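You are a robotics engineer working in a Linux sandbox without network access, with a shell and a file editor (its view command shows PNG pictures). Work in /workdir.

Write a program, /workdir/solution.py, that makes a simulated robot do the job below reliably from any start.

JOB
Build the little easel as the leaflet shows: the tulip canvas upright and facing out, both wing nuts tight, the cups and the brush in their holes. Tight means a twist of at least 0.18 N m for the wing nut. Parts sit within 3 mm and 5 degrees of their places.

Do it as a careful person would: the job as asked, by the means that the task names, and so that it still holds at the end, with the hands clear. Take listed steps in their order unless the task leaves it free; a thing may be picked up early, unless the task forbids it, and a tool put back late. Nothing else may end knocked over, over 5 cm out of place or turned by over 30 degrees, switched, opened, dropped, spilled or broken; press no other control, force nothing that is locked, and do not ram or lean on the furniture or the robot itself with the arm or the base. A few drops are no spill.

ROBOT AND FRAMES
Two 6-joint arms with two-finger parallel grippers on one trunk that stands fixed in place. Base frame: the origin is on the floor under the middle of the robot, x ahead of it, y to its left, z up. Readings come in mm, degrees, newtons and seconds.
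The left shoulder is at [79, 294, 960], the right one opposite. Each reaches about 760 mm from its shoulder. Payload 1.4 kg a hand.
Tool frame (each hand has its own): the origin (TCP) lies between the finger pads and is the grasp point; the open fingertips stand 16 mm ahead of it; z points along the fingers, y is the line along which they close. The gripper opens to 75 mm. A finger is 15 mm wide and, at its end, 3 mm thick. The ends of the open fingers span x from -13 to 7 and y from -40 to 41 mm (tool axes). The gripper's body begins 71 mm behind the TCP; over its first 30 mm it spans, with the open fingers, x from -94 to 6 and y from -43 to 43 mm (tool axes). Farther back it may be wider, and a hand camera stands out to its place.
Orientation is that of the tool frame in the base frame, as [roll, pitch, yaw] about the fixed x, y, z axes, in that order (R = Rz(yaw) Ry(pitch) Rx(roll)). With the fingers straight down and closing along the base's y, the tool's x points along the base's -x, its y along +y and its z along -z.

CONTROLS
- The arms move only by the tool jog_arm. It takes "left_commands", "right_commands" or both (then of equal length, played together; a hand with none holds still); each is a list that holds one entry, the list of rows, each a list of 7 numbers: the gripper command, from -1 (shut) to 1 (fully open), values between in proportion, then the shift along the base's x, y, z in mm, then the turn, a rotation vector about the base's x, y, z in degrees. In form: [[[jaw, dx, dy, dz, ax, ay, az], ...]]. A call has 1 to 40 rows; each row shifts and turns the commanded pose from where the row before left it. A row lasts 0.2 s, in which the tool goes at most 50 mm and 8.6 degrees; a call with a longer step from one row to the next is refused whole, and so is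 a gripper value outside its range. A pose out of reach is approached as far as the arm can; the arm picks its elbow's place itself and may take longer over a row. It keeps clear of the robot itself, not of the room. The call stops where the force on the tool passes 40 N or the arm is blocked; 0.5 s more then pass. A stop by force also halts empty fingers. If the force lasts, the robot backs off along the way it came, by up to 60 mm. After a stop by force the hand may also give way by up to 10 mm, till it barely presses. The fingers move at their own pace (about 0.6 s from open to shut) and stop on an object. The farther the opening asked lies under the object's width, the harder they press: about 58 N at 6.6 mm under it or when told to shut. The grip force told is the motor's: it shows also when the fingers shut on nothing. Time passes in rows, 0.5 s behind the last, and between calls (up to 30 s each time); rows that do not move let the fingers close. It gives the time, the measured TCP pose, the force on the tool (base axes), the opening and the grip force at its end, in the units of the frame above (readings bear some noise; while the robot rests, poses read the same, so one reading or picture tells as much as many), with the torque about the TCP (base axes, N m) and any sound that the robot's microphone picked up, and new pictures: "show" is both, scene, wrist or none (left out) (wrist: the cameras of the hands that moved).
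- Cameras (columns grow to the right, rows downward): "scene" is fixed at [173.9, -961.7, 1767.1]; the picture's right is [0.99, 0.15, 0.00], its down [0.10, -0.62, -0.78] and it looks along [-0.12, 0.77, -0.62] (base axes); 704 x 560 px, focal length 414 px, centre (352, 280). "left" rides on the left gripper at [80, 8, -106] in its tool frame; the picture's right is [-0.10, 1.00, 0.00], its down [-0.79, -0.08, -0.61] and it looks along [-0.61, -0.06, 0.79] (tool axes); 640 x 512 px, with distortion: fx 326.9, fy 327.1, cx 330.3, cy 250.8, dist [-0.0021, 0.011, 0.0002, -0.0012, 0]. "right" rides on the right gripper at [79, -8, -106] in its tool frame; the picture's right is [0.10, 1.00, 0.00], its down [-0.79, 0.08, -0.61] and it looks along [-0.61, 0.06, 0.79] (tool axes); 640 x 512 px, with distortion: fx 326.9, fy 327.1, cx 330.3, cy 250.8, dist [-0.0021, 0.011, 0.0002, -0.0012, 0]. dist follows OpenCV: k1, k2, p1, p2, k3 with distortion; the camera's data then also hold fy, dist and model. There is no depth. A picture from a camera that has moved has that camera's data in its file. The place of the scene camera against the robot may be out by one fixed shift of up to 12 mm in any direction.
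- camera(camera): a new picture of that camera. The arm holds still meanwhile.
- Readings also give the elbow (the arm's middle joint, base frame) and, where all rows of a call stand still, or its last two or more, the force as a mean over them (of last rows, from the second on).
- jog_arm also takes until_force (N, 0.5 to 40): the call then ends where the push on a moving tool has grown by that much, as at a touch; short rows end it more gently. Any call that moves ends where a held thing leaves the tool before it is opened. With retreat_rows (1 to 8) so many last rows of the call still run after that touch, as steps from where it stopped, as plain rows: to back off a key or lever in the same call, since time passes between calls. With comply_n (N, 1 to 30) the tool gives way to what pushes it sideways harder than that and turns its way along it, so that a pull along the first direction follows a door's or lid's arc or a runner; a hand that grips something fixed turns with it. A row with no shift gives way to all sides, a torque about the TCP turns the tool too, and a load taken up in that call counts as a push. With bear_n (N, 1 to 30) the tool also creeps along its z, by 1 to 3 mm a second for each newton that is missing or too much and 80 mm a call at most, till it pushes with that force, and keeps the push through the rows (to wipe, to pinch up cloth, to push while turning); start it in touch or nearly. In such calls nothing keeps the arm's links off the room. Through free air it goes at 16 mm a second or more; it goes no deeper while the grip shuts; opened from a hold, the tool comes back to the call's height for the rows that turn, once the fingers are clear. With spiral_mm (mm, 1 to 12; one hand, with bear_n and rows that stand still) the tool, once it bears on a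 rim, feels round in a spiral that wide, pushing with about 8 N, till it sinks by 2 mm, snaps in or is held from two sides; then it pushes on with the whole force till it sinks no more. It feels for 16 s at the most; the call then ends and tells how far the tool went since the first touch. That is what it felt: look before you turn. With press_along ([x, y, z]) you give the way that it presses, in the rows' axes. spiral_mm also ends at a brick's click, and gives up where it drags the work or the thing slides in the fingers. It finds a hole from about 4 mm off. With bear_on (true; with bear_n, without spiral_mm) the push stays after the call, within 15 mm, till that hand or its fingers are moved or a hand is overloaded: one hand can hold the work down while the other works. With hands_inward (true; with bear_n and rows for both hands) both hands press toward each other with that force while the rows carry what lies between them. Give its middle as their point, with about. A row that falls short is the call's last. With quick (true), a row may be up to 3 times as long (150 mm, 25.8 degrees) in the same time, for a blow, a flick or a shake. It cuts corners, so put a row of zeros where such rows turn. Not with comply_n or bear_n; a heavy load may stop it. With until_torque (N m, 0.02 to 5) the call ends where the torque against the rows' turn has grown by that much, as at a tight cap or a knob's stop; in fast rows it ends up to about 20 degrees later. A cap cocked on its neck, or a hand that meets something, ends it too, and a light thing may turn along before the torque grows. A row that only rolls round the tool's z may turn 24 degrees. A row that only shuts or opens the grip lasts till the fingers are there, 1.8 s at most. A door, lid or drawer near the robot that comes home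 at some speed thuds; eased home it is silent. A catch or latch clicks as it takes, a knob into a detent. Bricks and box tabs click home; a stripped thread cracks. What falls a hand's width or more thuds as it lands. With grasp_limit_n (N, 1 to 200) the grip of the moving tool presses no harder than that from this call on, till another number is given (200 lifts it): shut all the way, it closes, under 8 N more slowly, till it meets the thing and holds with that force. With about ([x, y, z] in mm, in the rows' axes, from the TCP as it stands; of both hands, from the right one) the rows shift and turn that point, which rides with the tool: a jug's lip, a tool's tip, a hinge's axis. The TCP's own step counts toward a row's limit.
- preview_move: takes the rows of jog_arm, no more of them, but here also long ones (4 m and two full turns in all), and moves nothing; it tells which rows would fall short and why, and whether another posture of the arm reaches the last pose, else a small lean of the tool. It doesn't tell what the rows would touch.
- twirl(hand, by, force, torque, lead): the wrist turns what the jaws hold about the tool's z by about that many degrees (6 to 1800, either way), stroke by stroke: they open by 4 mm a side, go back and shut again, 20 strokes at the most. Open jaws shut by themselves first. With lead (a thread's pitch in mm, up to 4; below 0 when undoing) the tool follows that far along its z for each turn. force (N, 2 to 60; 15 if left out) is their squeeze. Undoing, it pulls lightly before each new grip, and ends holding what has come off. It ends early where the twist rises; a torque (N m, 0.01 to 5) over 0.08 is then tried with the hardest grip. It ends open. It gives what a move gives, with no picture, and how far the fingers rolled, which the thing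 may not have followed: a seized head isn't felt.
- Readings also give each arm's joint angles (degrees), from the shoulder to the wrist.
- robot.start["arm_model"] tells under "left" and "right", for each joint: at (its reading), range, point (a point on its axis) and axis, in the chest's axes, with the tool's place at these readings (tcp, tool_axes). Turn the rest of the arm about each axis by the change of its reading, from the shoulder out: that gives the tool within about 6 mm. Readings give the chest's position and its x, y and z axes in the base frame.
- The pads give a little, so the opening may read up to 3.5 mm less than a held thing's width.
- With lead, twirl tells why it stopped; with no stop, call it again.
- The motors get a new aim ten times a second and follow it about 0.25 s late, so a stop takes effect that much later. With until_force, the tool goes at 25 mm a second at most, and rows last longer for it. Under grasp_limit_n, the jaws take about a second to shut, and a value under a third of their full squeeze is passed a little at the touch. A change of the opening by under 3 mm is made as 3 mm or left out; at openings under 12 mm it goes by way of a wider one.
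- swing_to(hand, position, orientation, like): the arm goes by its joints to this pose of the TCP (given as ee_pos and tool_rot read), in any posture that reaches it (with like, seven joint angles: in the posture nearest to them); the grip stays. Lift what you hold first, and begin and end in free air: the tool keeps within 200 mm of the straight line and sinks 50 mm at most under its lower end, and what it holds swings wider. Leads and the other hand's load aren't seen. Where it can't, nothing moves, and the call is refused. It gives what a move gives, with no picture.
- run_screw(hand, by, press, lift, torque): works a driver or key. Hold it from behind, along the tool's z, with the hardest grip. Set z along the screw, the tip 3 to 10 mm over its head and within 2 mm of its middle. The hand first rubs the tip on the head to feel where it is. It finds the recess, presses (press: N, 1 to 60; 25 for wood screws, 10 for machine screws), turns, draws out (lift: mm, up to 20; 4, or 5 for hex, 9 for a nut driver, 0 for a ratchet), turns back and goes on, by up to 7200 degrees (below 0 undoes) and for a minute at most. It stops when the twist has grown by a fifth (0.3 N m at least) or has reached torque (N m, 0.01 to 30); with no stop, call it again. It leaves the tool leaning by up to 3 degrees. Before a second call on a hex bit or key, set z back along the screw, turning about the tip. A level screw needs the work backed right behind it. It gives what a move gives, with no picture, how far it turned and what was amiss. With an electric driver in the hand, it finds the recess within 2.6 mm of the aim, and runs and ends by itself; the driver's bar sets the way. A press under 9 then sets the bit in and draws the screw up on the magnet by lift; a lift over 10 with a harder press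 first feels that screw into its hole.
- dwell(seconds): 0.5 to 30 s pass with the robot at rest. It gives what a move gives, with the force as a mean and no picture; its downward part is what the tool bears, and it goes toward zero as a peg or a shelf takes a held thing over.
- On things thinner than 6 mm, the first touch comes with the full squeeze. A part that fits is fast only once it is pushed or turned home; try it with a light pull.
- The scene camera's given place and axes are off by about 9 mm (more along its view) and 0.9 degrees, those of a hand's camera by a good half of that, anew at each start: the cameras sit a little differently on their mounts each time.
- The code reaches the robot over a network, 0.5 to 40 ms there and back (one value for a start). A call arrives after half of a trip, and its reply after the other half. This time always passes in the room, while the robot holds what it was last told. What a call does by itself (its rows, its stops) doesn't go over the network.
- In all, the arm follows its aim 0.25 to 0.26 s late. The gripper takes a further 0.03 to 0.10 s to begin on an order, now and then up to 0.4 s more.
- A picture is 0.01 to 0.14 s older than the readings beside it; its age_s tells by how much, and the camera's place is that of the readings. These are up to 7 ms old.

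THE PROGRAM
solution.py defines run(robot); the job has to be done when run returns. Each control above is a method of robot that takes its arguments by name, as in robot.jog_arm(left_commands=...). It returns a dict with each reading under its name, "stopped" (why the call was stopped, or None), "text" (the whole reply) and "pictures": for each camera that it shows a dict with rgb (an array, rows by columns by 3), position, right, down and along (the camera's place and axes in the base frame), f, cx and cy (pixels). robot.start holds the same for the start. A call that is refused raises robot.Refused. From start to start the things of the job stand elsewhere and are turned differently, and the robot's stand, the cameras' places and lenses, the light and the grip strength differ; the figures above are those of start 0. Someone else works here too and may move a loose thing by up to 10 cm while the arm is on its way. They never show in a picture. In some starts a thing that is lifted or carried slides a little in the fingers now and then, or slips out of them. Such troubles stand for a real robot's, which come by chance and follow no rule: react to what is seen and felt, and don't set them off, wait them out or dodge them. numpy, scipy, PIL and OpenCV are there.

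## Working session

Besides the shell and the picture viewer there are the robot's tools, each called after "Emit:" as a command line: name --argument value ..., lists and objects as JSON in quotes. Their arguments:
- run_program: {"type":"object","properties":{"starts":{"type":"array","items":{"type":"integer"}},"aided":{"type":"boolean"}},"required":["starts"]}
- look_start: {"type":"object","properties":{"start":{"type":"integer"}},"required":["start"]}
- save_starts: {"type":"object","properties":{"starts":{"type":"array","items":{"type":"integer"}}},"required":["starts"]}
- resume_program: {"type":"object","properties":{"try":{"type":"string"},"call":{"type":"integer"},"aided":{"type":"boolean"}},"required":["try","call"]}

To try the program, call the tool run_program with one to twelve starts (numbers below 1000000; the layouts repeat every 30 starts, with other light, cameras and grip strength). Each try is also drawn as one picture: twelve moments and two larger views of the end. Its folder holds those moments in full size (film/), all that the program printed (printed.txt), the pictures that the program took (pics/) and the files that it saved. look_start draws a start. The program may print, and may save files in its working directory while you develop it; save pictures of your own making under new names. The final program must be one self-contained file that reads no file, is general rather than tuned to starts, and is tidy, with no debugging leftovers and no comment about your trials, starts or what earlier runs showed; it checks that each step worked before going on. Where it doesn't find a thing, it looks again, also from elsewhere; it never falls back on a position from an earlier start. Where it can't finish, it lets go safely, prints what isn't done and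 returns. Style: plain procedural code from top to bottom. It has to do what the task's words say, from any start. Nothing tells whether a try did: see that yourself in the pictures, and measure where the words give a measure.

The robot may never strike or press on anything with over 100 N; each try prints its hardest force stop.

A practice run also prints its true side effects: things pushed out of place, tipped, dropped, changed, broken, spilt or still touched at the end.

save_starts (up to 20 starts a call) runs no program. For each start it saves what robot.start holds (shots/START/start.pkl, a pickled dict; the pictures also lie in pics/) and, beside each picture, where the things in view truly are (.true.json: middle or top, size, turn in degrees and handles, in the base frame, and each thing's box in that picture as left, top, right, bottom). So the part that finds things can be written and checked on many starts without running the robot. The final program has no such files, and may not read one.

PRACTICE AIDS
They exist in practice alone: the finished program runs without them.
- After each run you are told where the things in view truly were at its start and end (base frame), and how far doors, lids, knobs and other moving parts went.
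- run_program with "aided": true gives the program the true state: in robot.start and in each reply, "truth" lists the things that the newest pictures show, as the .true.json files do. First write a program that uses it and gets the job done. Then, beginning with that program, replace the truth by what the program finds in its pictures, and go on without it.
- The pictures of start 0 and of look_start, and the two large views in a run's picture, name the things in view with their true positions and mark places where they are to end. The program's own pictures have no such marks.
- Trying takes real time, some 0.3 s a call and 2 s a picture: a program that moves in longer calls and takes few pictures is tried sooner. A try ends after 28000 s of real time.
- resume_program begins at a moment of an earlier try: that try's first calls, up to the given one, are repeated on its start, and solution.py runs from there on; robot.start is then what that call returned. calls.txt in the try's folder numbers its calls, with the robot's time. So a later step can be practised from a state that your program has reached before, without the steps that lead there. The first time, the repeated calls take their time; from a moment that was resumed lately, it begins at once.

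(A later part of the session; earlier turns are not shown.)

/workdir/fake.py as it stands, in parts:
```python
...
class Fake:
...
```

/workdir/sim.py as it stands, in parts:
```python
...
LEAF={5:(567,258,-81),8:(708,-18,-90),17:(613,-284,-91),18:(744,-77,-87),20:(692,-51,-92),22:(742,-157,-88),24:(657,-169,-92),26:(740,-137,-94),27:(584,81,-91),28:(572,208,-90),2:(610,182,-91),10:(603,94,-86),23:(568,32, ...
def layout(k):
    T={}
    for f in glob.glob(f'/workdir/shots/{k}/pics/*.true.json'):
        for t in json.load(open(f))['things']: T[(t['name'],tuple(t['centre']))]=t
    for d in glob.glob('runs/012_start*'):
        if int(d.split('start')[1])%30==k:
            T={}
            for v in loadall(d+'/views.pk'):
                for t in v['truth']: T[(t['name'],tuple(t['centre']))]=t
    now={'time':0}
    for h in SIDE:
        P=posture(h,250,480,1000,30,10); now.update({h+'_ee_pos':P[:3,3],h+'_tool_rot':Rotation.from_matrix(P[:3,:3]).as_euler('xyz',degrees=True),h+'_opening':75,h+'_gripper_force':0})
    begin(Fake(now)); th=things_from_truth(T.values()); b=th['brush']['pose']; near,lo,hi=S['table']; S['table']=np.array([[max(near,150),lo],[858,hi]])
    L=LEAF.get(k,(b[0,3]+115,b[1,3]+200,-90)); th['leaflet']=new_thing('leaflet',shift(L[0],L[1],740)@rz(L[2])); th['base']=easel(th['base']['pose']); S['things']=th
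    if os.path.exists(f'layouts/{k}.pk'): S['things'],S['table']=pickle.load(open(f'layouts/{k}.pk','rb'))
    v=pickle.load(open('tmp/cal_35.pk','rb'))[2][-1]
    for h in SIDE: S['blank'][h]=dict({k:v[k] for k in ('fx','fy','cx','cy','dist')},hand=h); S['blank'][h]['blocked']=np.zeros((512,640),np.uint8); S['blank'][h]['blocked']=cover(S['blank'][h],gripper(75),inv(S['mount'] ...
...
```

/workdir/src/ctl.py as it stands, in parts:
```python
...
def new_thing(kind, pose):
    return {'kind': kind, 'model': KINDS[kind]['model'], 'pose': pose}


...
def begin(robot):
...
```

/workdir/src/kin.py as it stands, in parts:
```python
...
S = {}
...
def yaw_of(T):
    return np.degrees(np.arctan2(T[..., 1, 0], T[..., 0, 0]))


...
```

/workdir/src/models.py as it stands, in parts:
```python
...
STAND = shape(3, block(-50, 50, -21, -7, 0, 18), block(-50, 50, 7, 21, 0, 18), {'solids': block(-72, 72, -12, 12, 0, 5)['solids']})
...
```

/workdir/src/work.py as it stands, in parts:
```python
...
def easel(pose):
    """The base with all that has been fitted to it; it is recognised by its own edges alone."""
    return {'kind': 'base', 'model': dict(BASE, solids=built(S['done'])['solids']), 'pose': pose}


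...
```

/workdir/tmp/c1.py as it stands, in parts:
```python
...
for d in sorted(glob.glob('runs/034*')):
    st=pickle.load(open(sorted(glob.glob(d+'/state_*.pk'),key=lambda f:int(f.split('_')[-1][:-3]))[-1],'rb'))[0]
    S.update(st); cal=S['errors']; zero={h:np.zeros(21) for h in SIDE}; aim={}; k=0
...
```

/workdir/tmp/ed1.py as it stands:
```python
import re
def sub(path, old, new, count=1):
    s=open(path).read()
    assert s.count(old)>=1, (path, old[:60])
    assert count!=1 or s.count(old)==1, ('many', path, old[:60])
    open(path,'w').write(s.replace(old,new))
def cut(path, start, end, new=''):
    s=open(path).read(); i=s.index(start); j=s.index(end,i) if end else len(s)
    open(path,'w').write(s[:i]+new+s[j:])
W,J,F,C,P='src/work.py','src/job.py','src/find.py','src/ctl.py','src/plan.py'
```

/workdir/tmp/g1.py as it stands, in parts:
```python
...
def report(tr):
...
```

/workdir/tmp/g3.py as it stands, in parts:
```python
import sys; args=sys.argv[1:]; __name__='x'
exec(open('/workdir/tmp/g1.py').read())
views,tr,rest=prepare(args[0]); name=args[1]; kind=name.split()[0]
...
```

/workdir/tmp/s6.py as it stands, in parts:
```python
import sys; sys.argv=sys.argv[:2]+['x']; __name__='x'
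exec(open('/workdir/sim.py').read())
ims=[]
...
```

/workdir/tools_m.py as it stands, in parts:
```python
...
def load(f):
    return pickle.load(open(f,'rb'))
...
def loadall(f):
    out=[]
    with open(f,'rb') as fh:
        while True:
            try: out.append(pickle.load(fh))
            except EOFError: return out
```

Emit:
run_program --starts '[5,10,15,16,17,18,20,21,22]' --aided true

```text
start 5: the program ran to its end; ended at 59 s after 44 calls; force stops 0; side effects: none; picture: runs/037_start5/film.png
truly, at the start (base frame, mm): easel base middle [423.0, 169.0, 753.0], turned -91.0 degrees; canvas ledge middle [390.0, -211.0, 753.0], turned 95.0 degrees; tulip canvas middle [475.0, 410.0, 790.0], turned -90.0 degrees; canvas clamp middle [384.0, 415.0, 746.0], turned -88.0 degrees; easel crossbar middle [249.0, -235.0, 746.0], turned -14.0 degrees; red paintbrush middle [465.0, -30.0, 809.0], turned -90.0 degrees; easel upright middle [294.0, 431.0, 748.0], turned 92.0 degrees; ledge peg middle [277.0, 245.0, 747.0], turned -64.0 degrees; washer middle [458.0, -87.0, 757.0], turned -87.0 degrees; dipper cup middle [201.0, 190.0, 761.0], turned -31.0 degrees; easel upright middle [177.0, 420.0, 748.0], turned 91.0 degrees; ledge peg middle [231.0, 44.0, 747.0], turned 92.0 degrees; washer middle [465.0, -130.0, 757.0], turned -90.0 degrees; dipper cup middle [539.0, -142.0, 761.0], turned -98.0 degrees; wing nut middle [536.0, -18.0, 748.0], turned 127.0 degrees; wing nut middle [278.0, -153.0, 748.0], turned 22.0 degrees
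truly, at the end (base frame, mm): easel base middle [423.0, 169.0, 753.0], turned -91.0 degrees; canvas ledge middle [390.0, -211.0, 753.0], turned 95.0 degrees; tulip canvas middle [475.0, 410.0, 790.0], turned -90.0 degrees; canvas clamp middle [384.0, 415.0, 746.0], turned -88.0 degrees; easel crossbar middle [249.0, -235.0, 746.0], turned -14.0 degrees; red paintbrush middle [465.0, -30.0, 809.0], turned -90.0 degrees; easel upright middle [294.0, 431.0, 748.0], turned 92.0 degrees; ledge peg middle [277.0, 245.0, 747.0], turned -64.0 degrees; easel upright middle [177.0, 420.0, 748.0], turned 91.0 degrees; ledge peg middle [231.0, 44.0, 747.0], turned 92.0 degrees; wing nut middle [536.0, -18.0, 748.0], turned 127.0 degrees; wing nut middle [278.0, -153.0, 748.0], turned 22.0 degrees
surveyed 39 59.1

start 10: the program ran to its end; ended at 58 s after 44 calls; force stops 0; side effects: none; picture: runs/037_start10/film.png
truly, at the start (base frame, mm): easel base middle [471.0, 70.0, 753.0], turned -86.0 degrees; canvas ledge middle [441.0, -352.0, 753.0], turned 15.0 degrees; tulip canvas middle [475.0, 310.0, 790.0], turned -90.0 degrees; canvas clamp middle [380.0, 350.0, 746.0], turned 89.0 degrees; easel crossbar middle [269.0, -129.0, 746.0], turned -24.0 degrees; red paintbrush middle [465.0, -130.0, 809.0], turned -90.0 degrees; easel upright middle [305.0, 338.0, 748.0], turned 90.0 degrees; ledge peg middle [339.0, 66.0, 747.0], turned -1.0 degrees; washer middle [474.0, -187.0, 757.0], turned -87.0 degrees; dipper cup middle [322.0, -221.0, 761.0], turned -3.0 degrees; easel upright middle [230.0, 369.0, 748.0], turned 85.0 degrees; ledge peg middle [272.0, 63.0, 747.0], turned 132.0 degrees; washer middle [465.0, -230.0, 757.0], turned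 -90.0 degrees; dipper cup middle [537.0, -236.0, 761.0], turned 31.0 degrees; wing nut middle [194.0, 53.0, 748.0], turned -7.0 degrees; leaflet middle [699.0, 94.0, 873.0], turned -86.0 degrees
truly, at the end (base frame, mm): easel base middle [471.0, 70.0, 753.0], turned -86.0 degrees; canvas ledge middle [441.0, -352.0, 753.0], turned 15.0 degrees; tulip canvas middle [475.0, 310.0, 790.0], turned -90.0 degrees; canvas clamp middle [380.0, 350.0, 746.0], turned 89.0 degrees; easel crossbar middle [269.0, -129.0, 746.0], turned -24.0 degrees; red paintbrush middle [465.0, -130.0, 809.0], turned -90.0 degrees; easel upright middle [305.0, 338.0, 748.0], turned 90.0 degrees; ledge peg middle [339.0, 66.0, 747.0], turned -1.0 degrees; washer middle [474.0, -187.0, 757.0], turned -87.0 degrees; dipper cup middle [322.0, -221.0, 761.0], turned -3.0 degrees; easel upright middle [230.0, 369.0, 748.0], turned 85.0 degrees; ledge peg middle [272.0, 63.0, 747.0], turned 132.0 degrees; washer middle [465.0, -230.0, 757.0], turned -90.0 degrees; dipper cup middle [537.0, -236.0, 761.0], turned 31.0 degrees; wing nut middle [194.0, 53.0, 748.0], turned -7.0 degrees
surveyed 40 57.6

start 15: the program ran to its end; ended at 58 s after 44 calls; force stops 0; side effects: none; picture: runs/037_start15/film.png
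truly, at the start (base frame, mm): easel base middle [440.0, 120.0, 753.0], turned -90.0 degrees; canvas ledge middle [438.0, -138.0, 753.0], turned -96.0 degrees; tulip canvas middle [525.0, 360.0, 790.0], turned -90.0 degrees; canvas clamp middle [437.0, 377.0, 746.0], turned 87.0 degrees; easel crossbar middle [278.0, -228.0, 746.0], turned -152.0 degrees; red paintbrush middle [515.0, -80.0, 809.0], turned -90.0 degrees; easel upright middle [354.0, 381.0, 748.0], turned 94.0 degrees; ledge peg middle [288.0, 31.0, 747.0], turned 47.0 degrees; washer middle [515.0, -135.0, 757.0], turned -90.0 degrees; dipper cup middle [271.0, -116.0, 761.0], turned -108.0 degrees; easel upright middle [252.0, 355.0, 748.0], turned 73.0 degrees; ledge peg middle [569.0, 63.0, 747.0], turned 107.0 degrees; washer middle [515.0, -180.0, 757.0], turned -90.0 degrees; dipper cup middle [601.0, -222.0, 761.0], turned 170.0 degrees; wing nut middle [267.0, 120.0, 748.0], turned 157.0 degrees; wing nut middle [368.0, -312.0, 748.0], turned 39.0 degrees
truly, at the end (base frame, mm): easel base middle [440.0, 120.0, 753.0], turned -90.0 degrees; canvas ledge middle [438.0, -138.0, 753.0], turned -96.0 degrees; tulip canvas middle [525.0, 360.0, 790.0], turned -90.0 degrees; canvas clamp middle [437.0, 377.0, 746.0], turned 87.0 degrees; easel crossbar middle [278.0, -228.0, 746.0], turned -152.0 degrees; red paintbrush middle [515.0, -80.0, 809.0], turned -90.0 degrees; easel upright middle [354.0, 381.0, 748.0], turned 94.0 degrees; ledge peg middle [288.0, 31.0, 747.0], turned 47.0 degrees; dipper cup middle [271.0, -116.0, 761.0], turned -108.0 degrees; easel upright middle [252.0, 355.0, 748.0], turned 73.0 degrees; ledge peg middle [569.0, 63.0, 747.0], turned 107.0 degrees; washer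 middle [515.0, -180.0, 757.0], turned -90.0 degrees; dipper cup middle [601.0, -222.0, 761.0], turned 170.0 degrees; wing nut middle [267.0, 120.0, 748.0], turned 157.0 degrees; wing nut middle [368.0, -312.0, 748.0], turned 39.0 degrees
surveyed 40 57.5

start 16: the program ran to its end; ended at 57 s after 44 calls; force stops 0; side effects: none; picture: runs/037_start16/film.png
truly, at the start (base frame, mm): easel base middle [452.0, 66.0, 753.0], turned -176.0 degrees; canvas ledge middle [440.0, -204.0, 753.0], turned -89.0 degrees; tulip canvas middle [525.0, 310.0, 790.0], turned -90.0 degrees; canvas clamp middle [439.0, 402.0, 746.0], turned 95.0 degrees; easel crossbar middle [306.0, -304.0, 746.0], turned 77.0 degrees; red paintbrush middle [515.0, -130.0, 809.0], turned -90.0 degrees; easel upright middle [359.0, 389.0, 748.0], turned 94.0 degrees; ledge peg middle [480.0, 202.0, 747.0], turned 90.0 degrees; dipper cup middle [328.0, -142.0, 761.0], turned 149.0 degrees; easel upright middle [238.0, 334.0, 748.0], turned 86.0 degrees; dipper cup middle [591.0, -67.0, 761.0], turned 18.0 degrees; wing nut middle [280.0, 119.0, 748.0], turned -165.0 degrees
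truly, at the end (base frame, mm): easel base middle [452.0, 66.0, 753.0], turned -176.0 degrees; canvas ledge middle [440.0, -204.0, 753.0], turned -89.0 degrees; tulip canvas middle [525.0, 310.0, 790.0], turned -90.0 degrees; canvas clamp middle [439.0, 402.0, 746.0], turned 95.0 degrees; easel crossbar middle [306.0, -304.0, 746.0], turned 77.0 degrees; easel upright middle [359.0, 389.0, 748.0], turned 94.0 degrees; ledge peg middle [480.0, 202.0, 747.0], turned 90.0 degrees; washer middle [515.0, -185.0, 757.0], turned -90.0 degrees; dipper cup middle [328.0, -142.0, 761.0], turned 149.0 degrees; easel upright middle [238.0, 334.0, 748.0], turned 86.0 degrees; washer middle [515.0, -230.0, 757.0], turned -90.0 degrees; dipper cup middle [591.0, -67.0, 761.0], turned 18.0 degrees; wing nut middle [280.0, 119.0, 748.0], turned -165.0 degrees; wing nut middle [236.0, -47.0, 748.0], turned 10.0 degrees
surveyed 40 57.3

start 17: the program ran to its end; ended at 59 s after 44 calls; force stops 0; side effects: none; picture: runs/037_start17/film.png
truly, at the start (base frame, mm): easel base middle [368.0, -155.0, 753.0], turned -90.0 degrees; canvas ledge middle [397.0, -537.0, 753.0], turned 83.0 degrees; tulip canvas middle [475.0, 60.0, 790.0], turned -90.0 degrees; canvas clamp middle [379.0, 80.0, 746.0], turned -90.0 degrees; easel crossbar middle [291.0, -459.0, 746.0], turned 78.0 degrees; red paintbrush middle [465.0, -380.0, 809.0], turned -90.0 degrees; easel upright middle [300.0, 97.0, 748.0], turned 86.0 degrees; dipper cup middle [323.0, -337.0, 761.0], turned -106.0 degrees; easel upright middle [186.0, 52.0, 748.0], turned 92.0 degrees; ledge peg middle [240.0, -267.0, 747.0], turned 65.0 degrees; washer middle [465.0, -480.0, 757.0], turned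 -90.0 degrees; dipper cup middle [205.0, -138.0, 761.0], turned 172.0 degrees; wing nut middle [228.0, -353.0, 748.0], turned -76.0 degrees; wing nut middle [487.0, -124.0, 748.0], turned -170.0 degrees
truly, at the end (base frame, mm): easel base middle [368.0, -155.0, 753.0], turned -90.0 degrees; canvas ledge middle [397.0, -537.0, 753.0], turned 83.0 degrees; tulip canvas middle [475.0, 60.0, 790.0], turned -90.0 degrees; canvas clamp middle [379.0, 80.0, 746.0], turned -90.0 degrees; easel crossbar middle [291.0, -459.0, 746.0], turned 78.0 degrees; red paintbrush middle [465.0, -380.0, 809.0], turned -90.0 degrees; easel upright middle [300.0, 97.0, 748.0], turned 86.0 degrees; ledge peg middle [557.0, 107.0, 747.0], turned 165.0 degrees; washer middle [465.0, -435.0, 757.0], turned -90.0 degrees; dipper cup middle [323.0, -337.0, 761.0], turned -106.0 degrees; easel upright middle [186.0, 52.0, 748.0], turned 92.0 degrees; ledge peg middle [240.0, -267.0, 747.0], turned 65.0 degrees; washer middle [465.0, -480.0, 757.0], turned -90.0 degrees; dipper cup middle [205.0, -138.0, 761.0], turned 172.0 degrees
surveyed 40 59.0

start 18: the program ran to its end; ended at 59 s after 44 calls; force stops 0; side effects: none; picture: runs/037_start18/film.png
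truly, at the start (base frame, mm): easel base middle [566.0, -47.0, 753.0], turned 88.0 degrees; canvas ledge middle [503.0, -327.0, 753.0], turned -62.0 degrees; tulip canvas middle [625.0, 210.0, 790.0], turned -90.0 degrees; canvas clamp middle [545.0, 193.0, 746.0], turned -85.0 degrees; easel crossbar middle [408.0, -32.0, 746.0], turned 120.0 degrees; red paintbrush middle [615.0, -230.0, 809.0], turned -90.0 degrees; easel upright middle [463.0, 242.0, 748.0], turned 93.0 degrees; ledge peg middle [317.0, 15.0, 747.0], turned -7.0 degrees; washer middle [615.0, -285.0, 757.0], turned -90.0 degrees; dipper cup middle [387.0, -177.0, 761.0], turned -58.0 degrees; easel upright middle [337.0, 228.0, 748.0], turned 98.0 degrees; ledge peg middle [464.0, 114.0, 747.0], turned -92.0 degrees; washer middle [615.0, -330.0, 757.0], turned -90.0 degrees; dipper cup middle [388.0, -404.0, 761.0], turned -11.0 degrees; wing nut middle [406.0, -259.0, 748.0], turned 119.0 degrees; wing nut middle [340.0, 95.0, 748.0], turned -150.0 degrees
truly, at the end (base frame, mm): easel base middle [566.0, -47.0, 753.0], turned 88.0 degrees; canvas ledge middle [503.0, -327.0, 753.0], turned -62.0 degrees; tulip canvas middle [625.0, 210.0, 790.0], turned -90.0 degrees; canvas clamp middle [545.0, 193.0, 746.0], turned -85.0 degrees; easel crossbar middle [408.0, -32.0, 746.0], turned 120.0 degrees; red paintbrush middle [615.0, -230.0, 809.0], turned -90.0 degrees; easel upright middle [463.0, 242.0, 748.0], turned 93.0 degrees; ledge peg middle [317.0, 15.0, 747.0], turned -7.0 degrees; washer middle [615.0, -285.0, 757.0], turned -90.0 degrees; dipper cup middle [387.0, -177.0, 761.0], turned -58.0 degrees; easel upright middle [337.0, 228.0, 748.0], turned 98.0 degrees; ledge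 peg middle [464.0, 114.0, 747.0], turned -92.0 degrees; washer middle [615.0, -330.0, 757.0], turned -90.0 degrees; dipper cup middle [388.0, -404.0, 761.0], turned -11.0 degrees; wing nut middle [406.0, -259.0, 748.0], turned 119.0 degrees; wing nut middle [340.0, 95.0, 748.0], turned -150.0 degrees
surveyed 41 59.1

start 20: the program ran to its end; ended at 58 s after 44 calls; force stops 0; side effects: none; picture: runs/037_start20/film.png
truly, at the start (base frame, mm): easel base middle [514.0, -88.0, 753.0], turned -94.0 degrees; canvas ledge middle [675.0, -395.0, 753.0], turned 77.0 degrees; tulip canvas middle [575.0, 160.0, 790.0], turned -90.0 degrees; canvas clamp middle [496.0, 145.0, 746.0], turned -83.0 degrees; easel crossbar middle [402.0, -301.0, 746.0], turned -55.0 degrees; red paintbrush middle [565.0, -280.0, 809.0], turned -90.0 degrees; easel upright middle [408.0, 234.0, 748.0], turned 95.0 degrees; ledge peg middle [651.0, 133.0, 747.0], turned 157.0 degrees; washer middle [560.0, -333.0, 757.0], turned -90.0 degrees; dipper cup middle [318.0, -119.0, 761.0], turned 117.0 degrees; easel upright middle [311.0, 216.0, 748.0], turned 98.0 degrees; ledge peg middle [382.0, -132.0, 747.0], turned -52.0 degrees; washer middle [565.0, -380.0, 757.0], turned -90.0 degrees; dipper cup middle [506.0, -478.0, 761.0], turned 34.0 degrees; wing nut middle [640.0, -92.0, 748.0], turned -83.0 degrees; wing nut middle [413.0, -450.0, 748.0], turned -165.0 degrees
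truly, at the end (base frame, mm): easel base middle [514.0, -88.0, 753.0], turned -94.0 degrees; canvas ledge middle [675.0, -395.0, 753.0], turned 77.0 degrees; tulip canvas middle [575.0, 160.0, 790.0], turned -90.0 degrees; canvas clamp middle [496.0, 145.0, 746.0], turned -83.0 degrees; easel crossbar middle [402.0, -301.0, 746.0], turned -55.0 degrees; red paintbrush middle [565.0, -280.0, 809.0], turned -90.0 degrees; easel upright middle [408.0, 234.0, 748.0], turned 95.0 degrees; ledge peg middle [651.0, 133.0, 747.0], turned 157.0 degrees; washer middle [560.0, -333.0, 757.0], turned -90.0 degrees; dipper cup middle [318.0, -119.0, 761.0], turned 117.0 degrees; easel upright middle [311.0, 216.0, 748.0], turned 98.0 degrees; ledge peg middle [382.0, -132.0, 747.0], turned -52.0 degrees; washer middle [565.0, -380.0, 757.0], turned -90.0 degrees; dipper cup middle [506.0, -478.0, 761.0], turned 34.0 degrees; wing nut middle [640.0, -92.0, 748.0], turned -83.0 degrees; wing nut middle [413.0, -450.0, 748.0], turned -165.0 degrees
surveyed 41 58.5

start 21: the program ran to its end; ended at 59 s after 44 calls; force stops 0; side effects: none; picture: runs/037_start21/film.png
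truly, at the start (base frame, mm): easel base middle [440.0, -35.0, 753.0], turned 84.0 degrees; canvas ledge middle [428.0, -295.0, 753.0], turned -92.0 degrees; tulip canvas middle [525.0, 210.0, 790.0], turned -90.0 degrees; canvas clamp middle [450.0, 248.0, 746.0], turned -101.0 degrees; easel crossbar middle [287.0, -425.0, 746.0], turned -138.0 degrees; red paintbrush middle [515.0, -230.0, 809.0], turned -90.0 degrees; easel upright middle [348.0, 248.0, 748.0], turned 95.0 degrees; ledge peg middle [303.0, 106.0, 747.0], turned 153.0 degrees; washer middle [515.0, -285.0, 757.0], turned -90.0 degrees; dipper cup middle [345.0, -240.0, 761.0], turned -60.0 degrees; easel upright middle [230.0, 233.0, 748.0], turned 92.0 degrees; ledge peg middle [290.0, -174.0, 747.0], turned 51.0 degrees; dipper cup middle [573.0, -227.0, 761.0], turned -75.0 degrees; wing nut middle [239.0, -120.0, 748.0], turned -133.0 degrees; wing nut middle [311.0, 7.0, 748.0], turned 47.0 degrees
truly, at the end (base frame, mm): easel base middle [440.0, -35.0, 753.0], turned 84.0 degrees; canvas ledge middle [428.0, -295.0, 753.0], turned -92.0 degrees; tulip canvas middle [525.0, 210.0, 790.0], turned -90.0 degrees; canvas clamp middle [450.0, 248.0, 746.0], turned -101.0 degrees; easel crossbar middle [287.0, -425.0, 746.0], turned -138.0 degrees; red paintbrush middle [515.0, -230.0, 809.0], turned -90.0 degrees; easel upright middle [348.0, 248.0, 748.0], turned 95.0 degrees; ledge peg middle [303.0, 106.0, 747.0], turned 153.0 degrees; washer middle [515.0, -285.0, 757.0], turned -90.0 degrees; dipper cup middle [345.0, -240.0, 761.0], turned -60.0 degrees; ledge peg middle [290.0, -174.0, 747.0], turned 51.0 degrees; washer middle [515.0, -330.0, 757.0], turned -90.0 degrees;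 dipper cup middle [573.0, -227.0, 761.0], turned -75.0 degrees; wing nut middle [239.0, -120.0, 748.0], turned -133.0 degrees; wing nut middle [311.0, 7.0, 748.0], turned 47.0 degrees
surveyed 41 58.7

start 22: the program ran to its end; ended at 59 s after 44 calls; force stops 0; side effects: none; picture: runs/037_start22/film.png
truly, at the start (base frame, mm): easel base middle [605.0, -15.0, 753.0], turned 89.0 degrees; canvas ledge middle [577.0, -470.0, 753.0], turned 0.0 degrees; tulip canvas middle [625.0, 210.0, 790.0], turned -90.0 degrees; canvas clamp middle [549.0, 300.0, 746.0], turned 85.0 degrees; easel crossbar middle [380.0, -223.0, 746.0], turned 155.0 degrees; red paintbrush middle [615.0, -230.0, 809.0], turned -90.0 degrees; easel upright middle [449.0, 219.0, 748.0], turned 91.0 degrees; ledge peg middle [459.0, 49.0, 747.0], turned 22.0 degrees; washer middle [615.0, -284.0, 757.0], turned -94.0 degrees; dipper cup middle [473.0, -18.0, 761.0], turned 109.0 degrees; easel upright middle [350.0, 254.0, 748.0], turned 97.0 degrees; ledge peg middle [475.0, -136.0, 747.0], turned 1.0 degrees; washer middle [615.0, -330.0, 757.0], turned -90.0 degrees; dipper cup middle [371.0, -374.0, 761.0], turned 153.0 degrees; wing nut middle [516.0, -282.0, 748.0], turned 17.0 degrees; wing nut middle [346.0, -39.0, 748.0], turned -101.0 degrees
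truly, at the end (base frame, mm): easel base middle [605.0, -15.0, 753.0], turned 89.0 degrees; canvas ledge middle [577.0, -470.0, 753.0], turned 0.0 degrees; tulip canvas middle [625.0, 210.0, 790.0], turned -90.0 degrees; canvas clamp middle [549.0, 300.0, 746.0], turned 85.0 degrees; easel crossbar middle [380.0, -223.0, 746.0], turned 155.0 degrees; red paintbrush middle [615.0, -230.0, 809.0], turned -90.0 degrees; easel upright middle [449.0, 219.0, 748.0], turned 91.0 degrees; ledge peg middle [459.0, 49.0, 747.0], turned 22.0 degrees; washer middle [615.0, -284.0, 757.0], turned -94.0 degrees; dipper cup middle [473.0, -18.0, 761.0], turned 109.0 degrees; easel upright middle [350.0, 254.0, 748.0], turned 97.0 degrees; ledge peg middle [475.0, -136.0, 747.0], turned 1.0 degrees; washer middle [615.0, -330.0, 757.0], turned -90.0 degrees; dipper cup middle [371.0, -374.0, 761.0], turned 153.0 degrees; wing nut middle [516.0, -282.0, 748.0], turned 17.0 degrees; wing nut middle [346.0, -39.0, 748.0], turned -101.0 degrees
surveyed 41 58.5
```

Emit:
run_program --starts '[23,24,25,26,27,28,29]' --aided true

```text
start 23: the program ran to its end; ended at 58 s after 44 calls; force stops 0; side effects: none; picture: runs/038_start23/film.png
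truly, at the start (base frame, mm): easel base middle [390.0, 20.0, 753.0], turned -90.0 degrees; canvas ledge middle [403.0, -341.0, 753.0], turned 91.0 degrees; tulip canvas middle [475.0, 260.0, 790.0], turned -90.0 degrees; canvas clamp middle [387.0, 348.0, 746.0], turned -85.0 degrees; easel crossbar middle [265.0, -240.0, 746.0], turned -97.0 degrees; red paintbrush middle [465.0, -180.0, 809.0], turned -90.0 degrees; easel upright middle [299.0, 295.0, 748.0], turned 89.0 degrees; ledge peg middle [402.0, 195.0, 747.0], turned -142.0 degrees; dipper cup middle [520.0, -79.0, 761.0], turned 22.0 degrees; dipper cup middle [274.0, -393.0, 761.0], turned 113.0 degrees; wing nut middle [280.0, 19.0, 748.0], turned -83.0 degrees; leaflet middle [664.0, 32.0, 873.0], turned -92.0 degrees
truly, at the end (base frame, mm): easel base middle [390.0, 20.0, 753.0], turned -90.0 degrees; canvas ledge middle [403.0, -341.0, 753.0], turned 91.0 degrees; tulip canvas middle [475.0, 260.0, 790.0], turned -90.0 degrees; canvas clamp middle [387.0, 348.0, 746.0], turned -85.0 degrees; easel crossbar middle [265.0, -240.0, 746.0], turned -97.0 degrees; red paintbrush middle [465.0, -180.0, 809.0], turned -90.0 degrees; easel upright middle [299.0, 295.0, 748.0], turned 89.0 degrees; ledge peg middle [402.0, 195.0, 747.0], turned -142.0 degrees; washer middle [457.0, -236.0, 757.0], turned -92.0 degrees; dipper cup middle [520.0, -79.0, 761.0], turned 22.0 degrees; washer middle [465.0, -280.0, 757.0], turned -90.0 degrees; dipper cup middle [274.0, -393.0, 761.0], turned 113.0 degrees; wing nut middle [239.0, -18.0, 748.0], turned 86.0 degrees; wing nut middle [280.0, 19.0, 748.0], turned -83.0 degrees
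surveyed 39 57.5

start 24: the program ran to its end; ended at 59 s after 44 calls; force stops 0; side effects: none; picture: runs/038_start24/film.png
truly, at the start (base frame, mm): easel base middle [431.0, -74.0, 753.0], turned 179.0 degrees; canvas ledge middle [439.0, -522.0, 753.0], turned 75.0 degrees; tulip canvas middle [525.0, 110.0, 790.0], turned -90.0 degrees; canvas clamp middle [450.0, 120.0, 746.0], turned -95.0 degrees; easel crossbar middle [304.0, -448.0, 746.0], turned -72.0 degrees; red paintbrush middle [515.0, -330.0, 809.0], turned -90.0 degrees; easel upright middle [358.0, 162.0, 748.0], turned 82.0 degrees; ledge peg middle [621.0, 71.0, 747.0], turned -87.0 degrees; washer middle [515.0, -385.0, 757.0], turned -90.0 degrees; dipper cup middle [466.0, -224.0, 761.0], turned -36.0 degrees; easel upright middle [249.0, 170.0, 748.0], turned 84.0 degrees; ledge peg middle [221.0, -76.0, 747.0], turned -162.0 degrees; washer middle [515.0, -430.0, 757.0], turned -90.0 degrees; dipper cup middle [261.0, -145.0, 761.0], turned -8.0 degrees; wing nut middle [334.0, -214.0, 748.0], turned -128.0 degrees; wing nut middle [268.0, -54.0, 748.0], turned 70.0 degrees
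truly, at the end (base frame, mm): easel base middle [431.0, -74.0, 753.0], turned 179.0 degrees; canvas ledge middle [439.0, -522.0, 753.0], turned 75.0 degrees; tulip canvas middle [525.0, 110.0, 790.0], turned -90.0 degrees; canvas clamp middle [450.0, 120.0, 746.0], turned -95.0 degrees; easel crossbar middle [304.0, -448.0, 746.0], turned -72.0 degrees; red paintbrush middle [515.0, -330.0, 809.0], turned -90.0 degrees; easel upright middle [358.0, 162.0, 748.0], turned 82.0 degrees; ledge peg middle [621.0, 71.0, 747.0], turned -87.0 degrees; washer middle [515.0, -385.0, 757.0], turned -90.0 degrees; dipper cup middle [466.0, -224.0, 761.0], turned -36.0 degrees; easel upright middle [249.0, 170.0, 748.0], turned 84.0 degrees; ledge peg middle [221.0, -76.0, 747.0], turned -162.0 degrees; washer middle [515.0, -430.0, 757.0], turned -90.0 degrees; dipper cup middle [261.0, -145.0, 761.0], turned -8.0 degrees; wing nut middle [334.0, -214.0, 748.0], turned -128.0 degrees; wing nut middle [268.0, -54.0, 748.0], turned 70.0 degrees
surveyed 39 59.4

start 25: the program ran to its end; ended at 58 s after 44 calls; force stops 0; side effects: none; picture: runs/038_start25/film.png
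truly, at the start (base frame, mm): easel base middle [497.0, -25.0, 753.0], turned -93.0 degrees; canvas ledge middle [460.0, -294.0, 753.0], turned -104.0 degrees; tulip canvas middle [575.0, 210.0, 790.0], turned -90.0 degrees; canvas clamp middle [487.0, 289.0, 746.0], turned -77.0 degrees; easel crossbar middle [615.0, -430.0, 746.0], turned -96.0 degrees; red paintbrush middle [565.0, -230.0, 809.0], turned -90.0 degrees; easel upright middle [397.0, 225.0, 748.0], turned 94.0 degrees; ledge peg middle [359.0, 0.0, 747.0], turned -122.0 degrees; washer middle [558.0, -285.0, 757.0], turned -94.0 degrees; dipper cup middle [314.0, -226.0, 761.0], turned 80.0 degrees; easel upright middle [320.0, 270.0, 748.0], turned 90.0 degrees; ledge peg middle [340.0, 112.0, 747.0], turned 172.0 degrees; washer middle [565.0, -330.0, 757.0], turned -90.0 degrees; dipper cup middle [400.0, -454.0, 761.0], turned -121.0 degrees; wing nut middle [625.0, -120.0, 748.0], turned 60.0 degrees; wing nut middle [272.0, -49.0, 748.0], turned 156.0 degrees
truly, at the end (base frame, mm): easel base middle [497.0, -25.0, 753.0], turned -93.0 degrees; canvas ledge middle [460.0, -294.0, 753.0], turned -104.0 degrees; tulip canvas middle [575.0, 210.0, 790.0], turned -90.0 degrees; canvas clamp middle [487.0, 289.0, 746.0], turned -77.0 degrees; easel crossbar middle [615.0, -430.0, 746.0], turned -96.0 degrees; red paintbrush middle [565.0, -230.0, 809.0], turned -90.0 degrees; easel upright middle [397.0, 225.0, 748.0], turned 94.0 degrees; ledge peg middle [359.0, 0.0, 747.0], turned -122.0 degrees; washer middle [558.0, -285.0, 757.0], turned -94.0 degrees; dipper cup middle [314.0, -226.0, 761.0], turned 80.0 degrees; easel upright middle [320.0, 270.0, 748.0], turned 90.0 degrees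; ledge peg middle [340.0, 112.0, 747.0], turned 172.0 degrees; washer middle [565.0, -330.0, 757.0], turned -90.0 degrees; dipper cup middle [400.0, -454.0, 761.0], turned -121.0 degrees; wing nut middle [625.0, -120.0, 748.0], turned 60.0 degrees; wing nut middle [272.0, -49.0, 748.0], turned 156.0 degrees
surveyed 39 58.3

start 26: the program ran to its end; ended at 94 s after 46 calls; force stops 0; side effects: none; picture: runs/038_start26/film.png
truly, at the start (base frame, mm): easel base middle [551.0, -193.0, 753.0], turned -7.0 degrees; canvas ledge middle [511.0, -548.0, 753.0], turned 158.0 degrees; tulip canvas middle [625.0, 110.0, 790.0], turned -90.0 degrees; canvas clamp middle [556.0, 104.0, 746.0], turned -93.0 degrees; easel crossbar middle [475.0, -347.0, 746.0], turned -13.0 degrees; red paintbrush middle [615.0, -330.0, 809.0], turned -90.0 degrees; easel upright middle [467.0, 137.0, 748.0], turned 81.0 degrees; ledge peg middle [407.0, -42.0, 747.0], turned 33.0 degrees; washer middle [615.0, -385.0, 757.0], turned -90.0 degrees; dipper cup middle [323.0, -128.0, 761.0], turned -16.0 degrees; easel upright middle [351.0, 165.0, 748.0], turned 101.0 degrees; ledge peg middle [353.0, -204.0, 747.0], turned 57.0 degrees; washer middle [615.0, -430.0, 757.0], turned -90.0 degrees; dipper cup middle [334.0, -478.0, 761.0], turned 153.0 degrees; wing nut middle [479.0, -66.0, 748.0], turned -157.0 degrees; wing nut middle [570.0, -417.0, 748.0], turned 107.0 degrees
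truly, at the end (base frame, mm): easel base middle [551.0, -193.0, 753.0], turned -7.0 degrees; canvas ledge middle [511.0, -548.0, 753.0], turned 158.0 degrees; tulip canvas middle [625.0, 110.0, 790.0], turned -90.0 degrees; canvas clamp middle [556.0, 104.0, 746.0], turned -93.0 degrees; easel crossbar middle [475.0, -347.0, 746.0], turned -13.0 degrees; red paintbrush middle [615.0, -330.0, 809.0], turned -90.0 degrees; easel upright middle [467.0, 137.0, 748.0], turned 81.0 degrees; ledge peg middle [407.0, -42.0, 747.0], turned 33.0 degrees; washer middle [615.0, -385.0, 757.0], turned -90.0 degrees; dipper cup middle [323.0, -128.0, 761.0], turned -16.0 degrees; easel upright middle [351.0, 165.0, 748.0], turned 101.0 degrees; ledge peg middle [353.0, -204.0, 747.0], turned 57.0 degrees; dipper cup middle [334.0, -478.0, 761.0], turned 153.0 degrees; wing nut middle [479.0, -66.0, 748.0], turned -157.0 degrees; leaflet middle [830.0, -134.0, 873.0], turned -93.0 degrees
surveyed 43 94.3

start 27: the program ran to its end; ended at 57 s after 44 calls; force stops 0; side effects: none; picture: runs/038_start27/film.png
truly, at the start (base frame, mm): easel base middle [427.0, 226.0, 753.0], turned 5.0 degrees; canvas ledge middle [374.0, -136.0, 753.0], turned -87.0 degrees; tulip canvas middle [475.0, 410.0, 790.0], turned -90.0 degrees; canvas clamp middle [401.0, 410.0, 746.0], turned 83.0 degrees; easel crossbar middle [531.0, -32.0, 746.0], turned -93.0 degrees; red paintbrush middle [465.0, -30.0, 809.0], turned -90.0 degrees; easel upright middle [305.0, 438.0, 748.0], turned 90.0 degrees; ledge peg middle [202.0, 140.0, 747.0], turned -95.0 degrees; washer middle [475.0, -84.0, 757.0], turned -87.0 degrees; dipper cup middle [480.0, -210.0, 761.0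], turned -27.0 degrees; easel upright middle [203.0, 477.0, 748.0], turned 85.0 degrees; ledge peg middle [263.0, -52.0, 747.0], turned 103.0 degrees; washer middle [465.0, -130.0, 757.0], turned -90.0 degrees; dipper cup middle [254.0, 190.0, 761.0], turned 28.0 degrees; wing nut middle [342.0, 87.0, 748.0], turned -79.0 degrees; wing nut middle [286.0, -238.0, 748.0], turned 64.0 degrees
truly, at the end (base frame, mm): easel base middle [427.0, 226.0, 753.0], turned 5.0 degrees; canvas ledge middle [374.0, -136.0, 753.0], turned -87.0 degrees; tulip canvas middle [475.0, 410.0, 790.0], turned -90.0 degrees; canvas clamp middle [401.0, 410.0, 746.0], turned 83.0 degrees; easel crossbar middle [531.0, -32.0, 746.0], turned -93.0 degrees; red paintbrush middle [465.0, -30.0, 809.0], turned -90.0 degrees; easel upright middle [305.0, 438.0, 748.0], turned 90.0 degrees; washer middle [475.0, -84.0, 757.0], turned -87.0 degrees; dipper cup middle [480.0, -210.0, 761.0], turned -27.0 degrees; easel upright middle [203.0, 477.0, 748.0], turned 85.0 degrees; ledge peg middle [263.0, -52.0, 747.0], turned 103.0 degrees; dipper cup middle [254.0, 190.0, 761.0], turned 28.0 degrees; wing nut middle [342.0, 87.0, 748.0], turned -79.0 degrees; wing nut middle [286.0, -238.0, 748.0], turned 64.0 degrees
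surveyed 38 57.0

start 28: the program ran to its end; ended at 58 s after 44 calls; force stops 0; side effects: none; picture: runs/038_start28/film.png
truly, at the start (base frame, mm): easel base middle [408.0, 125.0, 753.0], turned -92.0 degrees; canvas ledge middle [374.0, -158.0, 753.0], turned -90.0 degrees; tulip canvas middle [475.0, 360.0, 790.0], turned -90.0 degrees; canvas clamp middle [383.0, 451.0, 746.0], turned -93.0 degrees; easel crossbar middle [223.0, -58.0, 746.0], turned -81.0 degrees; red paintbrush middle [465.0, -80.0, 809.0], turned -90.0 degrees; easel upright middle [300.0, 385.0, 748.0], turned 86.0 degrees; ledge peg middle [219.0, 211.0, 747.0], turned -126.0 degrees; washer middle [465.0, -135.0, 757.0], turned -90.0 degrees; dipper cup middle [304.0, -215.0, 761.0], turned -165.0 degrees; easel upright middle [187.0, 381.0, 748.0], turned 89.0 degrees; ledge peg middle [191.0, 57.0, 747.0], turned 6.0 degrees; dipper cup middle [214.0, -180.0, 761.0], turned -79.0 degrees; wing nut middle [532.0, 199.0, 748.0], turned -43.0 degrees; wing nut middle [284.0, 166.0, 748.0], turned -64.0 degrees; leaflet middle [672.0, 211.0, 873.0], turned -89.0 degrees
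truly, at the end (base frame, mm): easel base middle [408.0, 125.0, 753.0], turned -92.0 degrees; canvas ledge middle [374.0, -158.0, 753.0], turned -90.0 degrees; tulip canvas middle [475.0, 360.0, 790.0], turned -90.0 degrees; canvas clamp middle [383.0, 451.0, 746.0], turned -93.0 degrees; easel crossbar middle [223.0, -58.0, 746.0], turned -81.0 degrees; red paintbrush middle [465.0, -80.0, 809.0], turned -90.0 degrees; easel upright middle [300.0, 385.0, 748.0], turned 86.0 degrees; dipper cup middle [304.0, -215.0, 761.0], turned -165.0 degrees; easel upright middle [187.0, 381.0, 748.0], turned 89.0 degrees; washer middle [465.0, -180.0, 757.0], turned -90.0 degrees; dipper cup middle [214.0, -180.0, 761.0], turned -79.0 degrees; wing nut middle [532.0, 199.0, 748.0], turned -43.0 degrees; wing nut middle [284.0, 166.0, 748.0], turned -64.0 degrees
surveyed 37 58.0

start 29: the program ran to its end; ended at 58 s after 44 calls; force stops 0; side effects: none; picture: runs/038_start29/film.png
truly, at the start (base frame, mm): easel base middle [490.0, 120.0, 753.0], turned -90.0 degrees; canvas ledge middle [499.0, -288.0, 753.0], turned 160.0 degrees; tulip canvas middle [575.0, 360.0, 790.0], turned -90.0 degrees; canvas clamp middle [714.0, 356.0, 746.0], turned 94.0 degrees; easel crossbar middle [426.0, -103.0, 746.0], turned -156.0 degrees; red paintbrush middle [565.0, -80.0, 809.0], turned -90.0 degrees; easel upright middle [433.0, 435.0, 748.0], turned 93.0 degrees; ledge peg middle [496.0, 367.0, 747.0], turned 12.0 degrees; washer middle [565.0, -135.0, 757.0], turned -90.0 degrees; dipper cup middle [298.0, -182.0, 761.0], turned 155.0 degrees; easel upright middle [307.0, 338.0, 748.0], turned 88.0 degrees; ledge peg middle [300.0, -2.0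, 747.0], turned -9.0 degrees; washer middle [565.0, -180.0, 757.0], turned -90.0 degrees; dipper cup middle [637.0, 49.0, 761.0], turned -82.0 degrees; wing nut middle [369.0, 152.0, 748.0], turned -19.0 degrees
truly, at the end (base frame, mm): easel base middle [490.0, 120.0, 753.0], turned -90.0 degrees; canvas ledge middle [499.0, -288.0, 753.0], turned 160.0 degrees; tulip canvas middle [575.0, 360.0, 790.0], turned -90.0 degrees; canvas clamp middle [714.0, 356.0, 746.0], turned 94.0 degrees; easel crossbar middle [426.0, -103.0, 746.0], turned -156.0 degrees; red paintbrush middle [565.0, -80.0, 809.0], turned -90.0 degrees; easel upright middle [433.0, 435.0, 748.0], turned 93.0 degrees; ledge peg middle [496.0, 367.0, 747.0], turned 12.0 degrees; washer middle [565.0, -135.0, 757.0], turned -90.0 degrees; dipper cup middle [298.0, -182.0, 761.0], turned 155.0 degrees; easel upright middle [307.0, 338.0, 748.0], turned 88.0 degrees; ledge peg middle [300.0, -2.0, 747.0], turned -9.0 degrees; washer middle [565.0, -180.0, 757.0], turned -90.0 degrees; dipper cup middle [637.0, 49.0, 761.0], turned -82.0 degrees; wing nut middle [641.0, -79.0, 748.0], turned 83.0 degrees; wing nut middle [369.0, 152.0, 748.0], turned -19.0 degrees
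surveyed 39 57.5
```

```bash
cd /workdir && mkdir -p layouts && cat > tmp/g4.py <<'E'
import sys; __name__='x'
exec(open('/workdir/tmp/g1.py').read())
for d in sorted(glob.glob('runs/034_*')+glob.glob('runs/03[678]_*')):
    fs=sorted(glob.glob(d+'/state_*.pk'),key=lambda f:int(f.split('_')[-1][:-3]))
    if not fs: continue
    s,now,extra=pickle.load(open(fs[0],'rb')); S.clear(); S.update(s); S['done']=0; k=int(d.split('start')[1])%30
    tr={}
    for v in loadall(d+'/views.pk')[:24]:
        for t in v['truth'] or []: tr[(t['name'],tuple(t['centre']))]=t
    th={n:(easel(t['pose']) if n=='base' else new_thing(t['kind'],t['pose'])) for n,t in S['things'].items()}; th['stand']['model']=STAND
    pickle.dump((th,S['table']),open(f'layouts/{k}.pk','wb'))
    print(d[5:],len(th),report(list(tr.values())),round(float(yaw_of(th['canvas']['pose']))),th['leaflet']['pose'][:2,3].round(),round(float(yaw_of(th['leaflet']['pose']))),S['table'].ravel().round())
E
python tmp/g4.py; ls layouts | wc -l; python - <<'E'
exec(open('/workdir/tmp/ed1.py').read())
cut('/workdir/sim.py',"LEAF={","    now={'time':0}","def layout(k):\n")
cut('/workdir/sim.py',"    begin(Fake(now));","    v=pickle.load","    begin(Fake(now)); S['things'],S['table']=pickle.load(open(f'layouts/{k}.pk','rb'))\n")
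E
cat > simall.sh <<'E'
#!/bin/bash
export OMP_NUM_THREADS=1; cd /workdir
echo ${1:-$(seq 0 29)} | tr ', ' '\n\n' | xargs -P2 -I{} sh -c 'timeout 400 python sim.py {} > tmp/sim_{}.txt 2>&1'
for k in $(echo ${1:-$(seq 0 29)} | tr ',' ' '); do tail -2 tmp/sim_$k.txt | sed 's/array//; s/\[the [a-z0-9 ]* is out of reach\]/!/g'; done
E
chmod +x simall.sh
```

```text
034_start12 19 [] -90 [653. -47.] -90 [ 176. -580.  856.  616.]
034_start14 19 [] -90 [653.  15.] -90 [ 178. -628.  856.  570.]
034_start19 19 [] -90 [597.  46.] -88 [ 180. -472.  858.  726.]
034_start7 19 ['upright 2 off 4', 'cup 1 off 5', 'cup 2 off 6'] -90 [611.  45.] -96 [ 170. -580.  852.  620.]
036_start0 19 [] -89 [684. -62.] -86 [ 222. -576.  858.  620.]
036_start1 19 [] -89 [669. -81.] -92 [ 222. -674.  858.  518.]
036_start11 19 [] -90 [614.  56.] -92 [ 184. -528.  818.  666.]
036_start13 19 ['cup 1 off 5'] -90 [689. 138.] -95 [ 228. -578.  858.  618.]
036_start2 19 [] -91 [622. 178.] -92 [ 186. -482.  856.  712.]
036_start3 19 ['nut 2 off 5'] -90 [656.  43.] -91 [ 174. -628.  856.  570.]
036_start4 19 [] -90 [700.  33.] -86 [ 230. -576.  858.  620.]
036_start6 19 ['crossbar off 4'] -89 [650.  39.] -92 [ 178. -584.  856.  624.]
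036_start8 19 ['cup 2 off 5'] -90 [707. -15.] -90 [ 220. -580.  858.  620.]
036_start9 19 [] -90 [689.  59.] -93 [ 218. -576.  858.  620.]
037_start10 19 ['nut 1 off 4', 'nut 2 off 5'] -90 [598.  89.] -85 [ 124. -526.  810.  684.]
037_start15 19 [] -90 [647. 177.] -93 [ 174. -482.  858.  726.]
037_start16 19 [] -90 [634.  61.] -91 [ 172. -532.  856.  674.]
037_start17 19 [] -90 [ 614. -283.] -91 [ 134. -770.  818.  428.]
037_start18 19 ['cup 2 off 4'] -90 [742. -67.] -86 [ 282. -628.  858.  574.]
037_start20 19 [] -90 [691. -53.] -92 [ 222. -678.  858.  518.]
037_start21 19 ['upright 2 off 4'] -90 [ 646. -126.] -89 [ 184. -626.  858.  572.]
037_start22 19 ['cup 2 off 7'] -90 [ 736. -158.] -87 [ 278. -626.  858.  572.]
037_start5 19 [] -90 [565. 256.] -81 [ 120. -426.  806.  768.]
038_start23 19 [] -91 [569.  40.] -93 [ 132. -576.  824.  624.]
038_start24 19 [] -90 [ 658. -169.] -92 [ 180. -738.  858.  468.]
038_start25 19 ['cup 2 off 5'] -90 [686.  -1.] -93 [ 228. -646.  858.  570.]
038_start26 19 [] -90 [ 738. -132.] -94 [ 276. -730.  858.  466.]
038_start27 19 ['peg 2 off 390'] -91 [584.  82.] -90 [ 142. -434.  834.  764.]
038_start28 19 ['upright 2 off 4', 'cup 1 off 5', 'cup 2 off 4'] -90 [570. 208.] -89 [ 126. -480.  810.  722.]
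038_start29 19 [] -91 [717.  25.] -91 [ 228. -482.  858.  724.]
30
```

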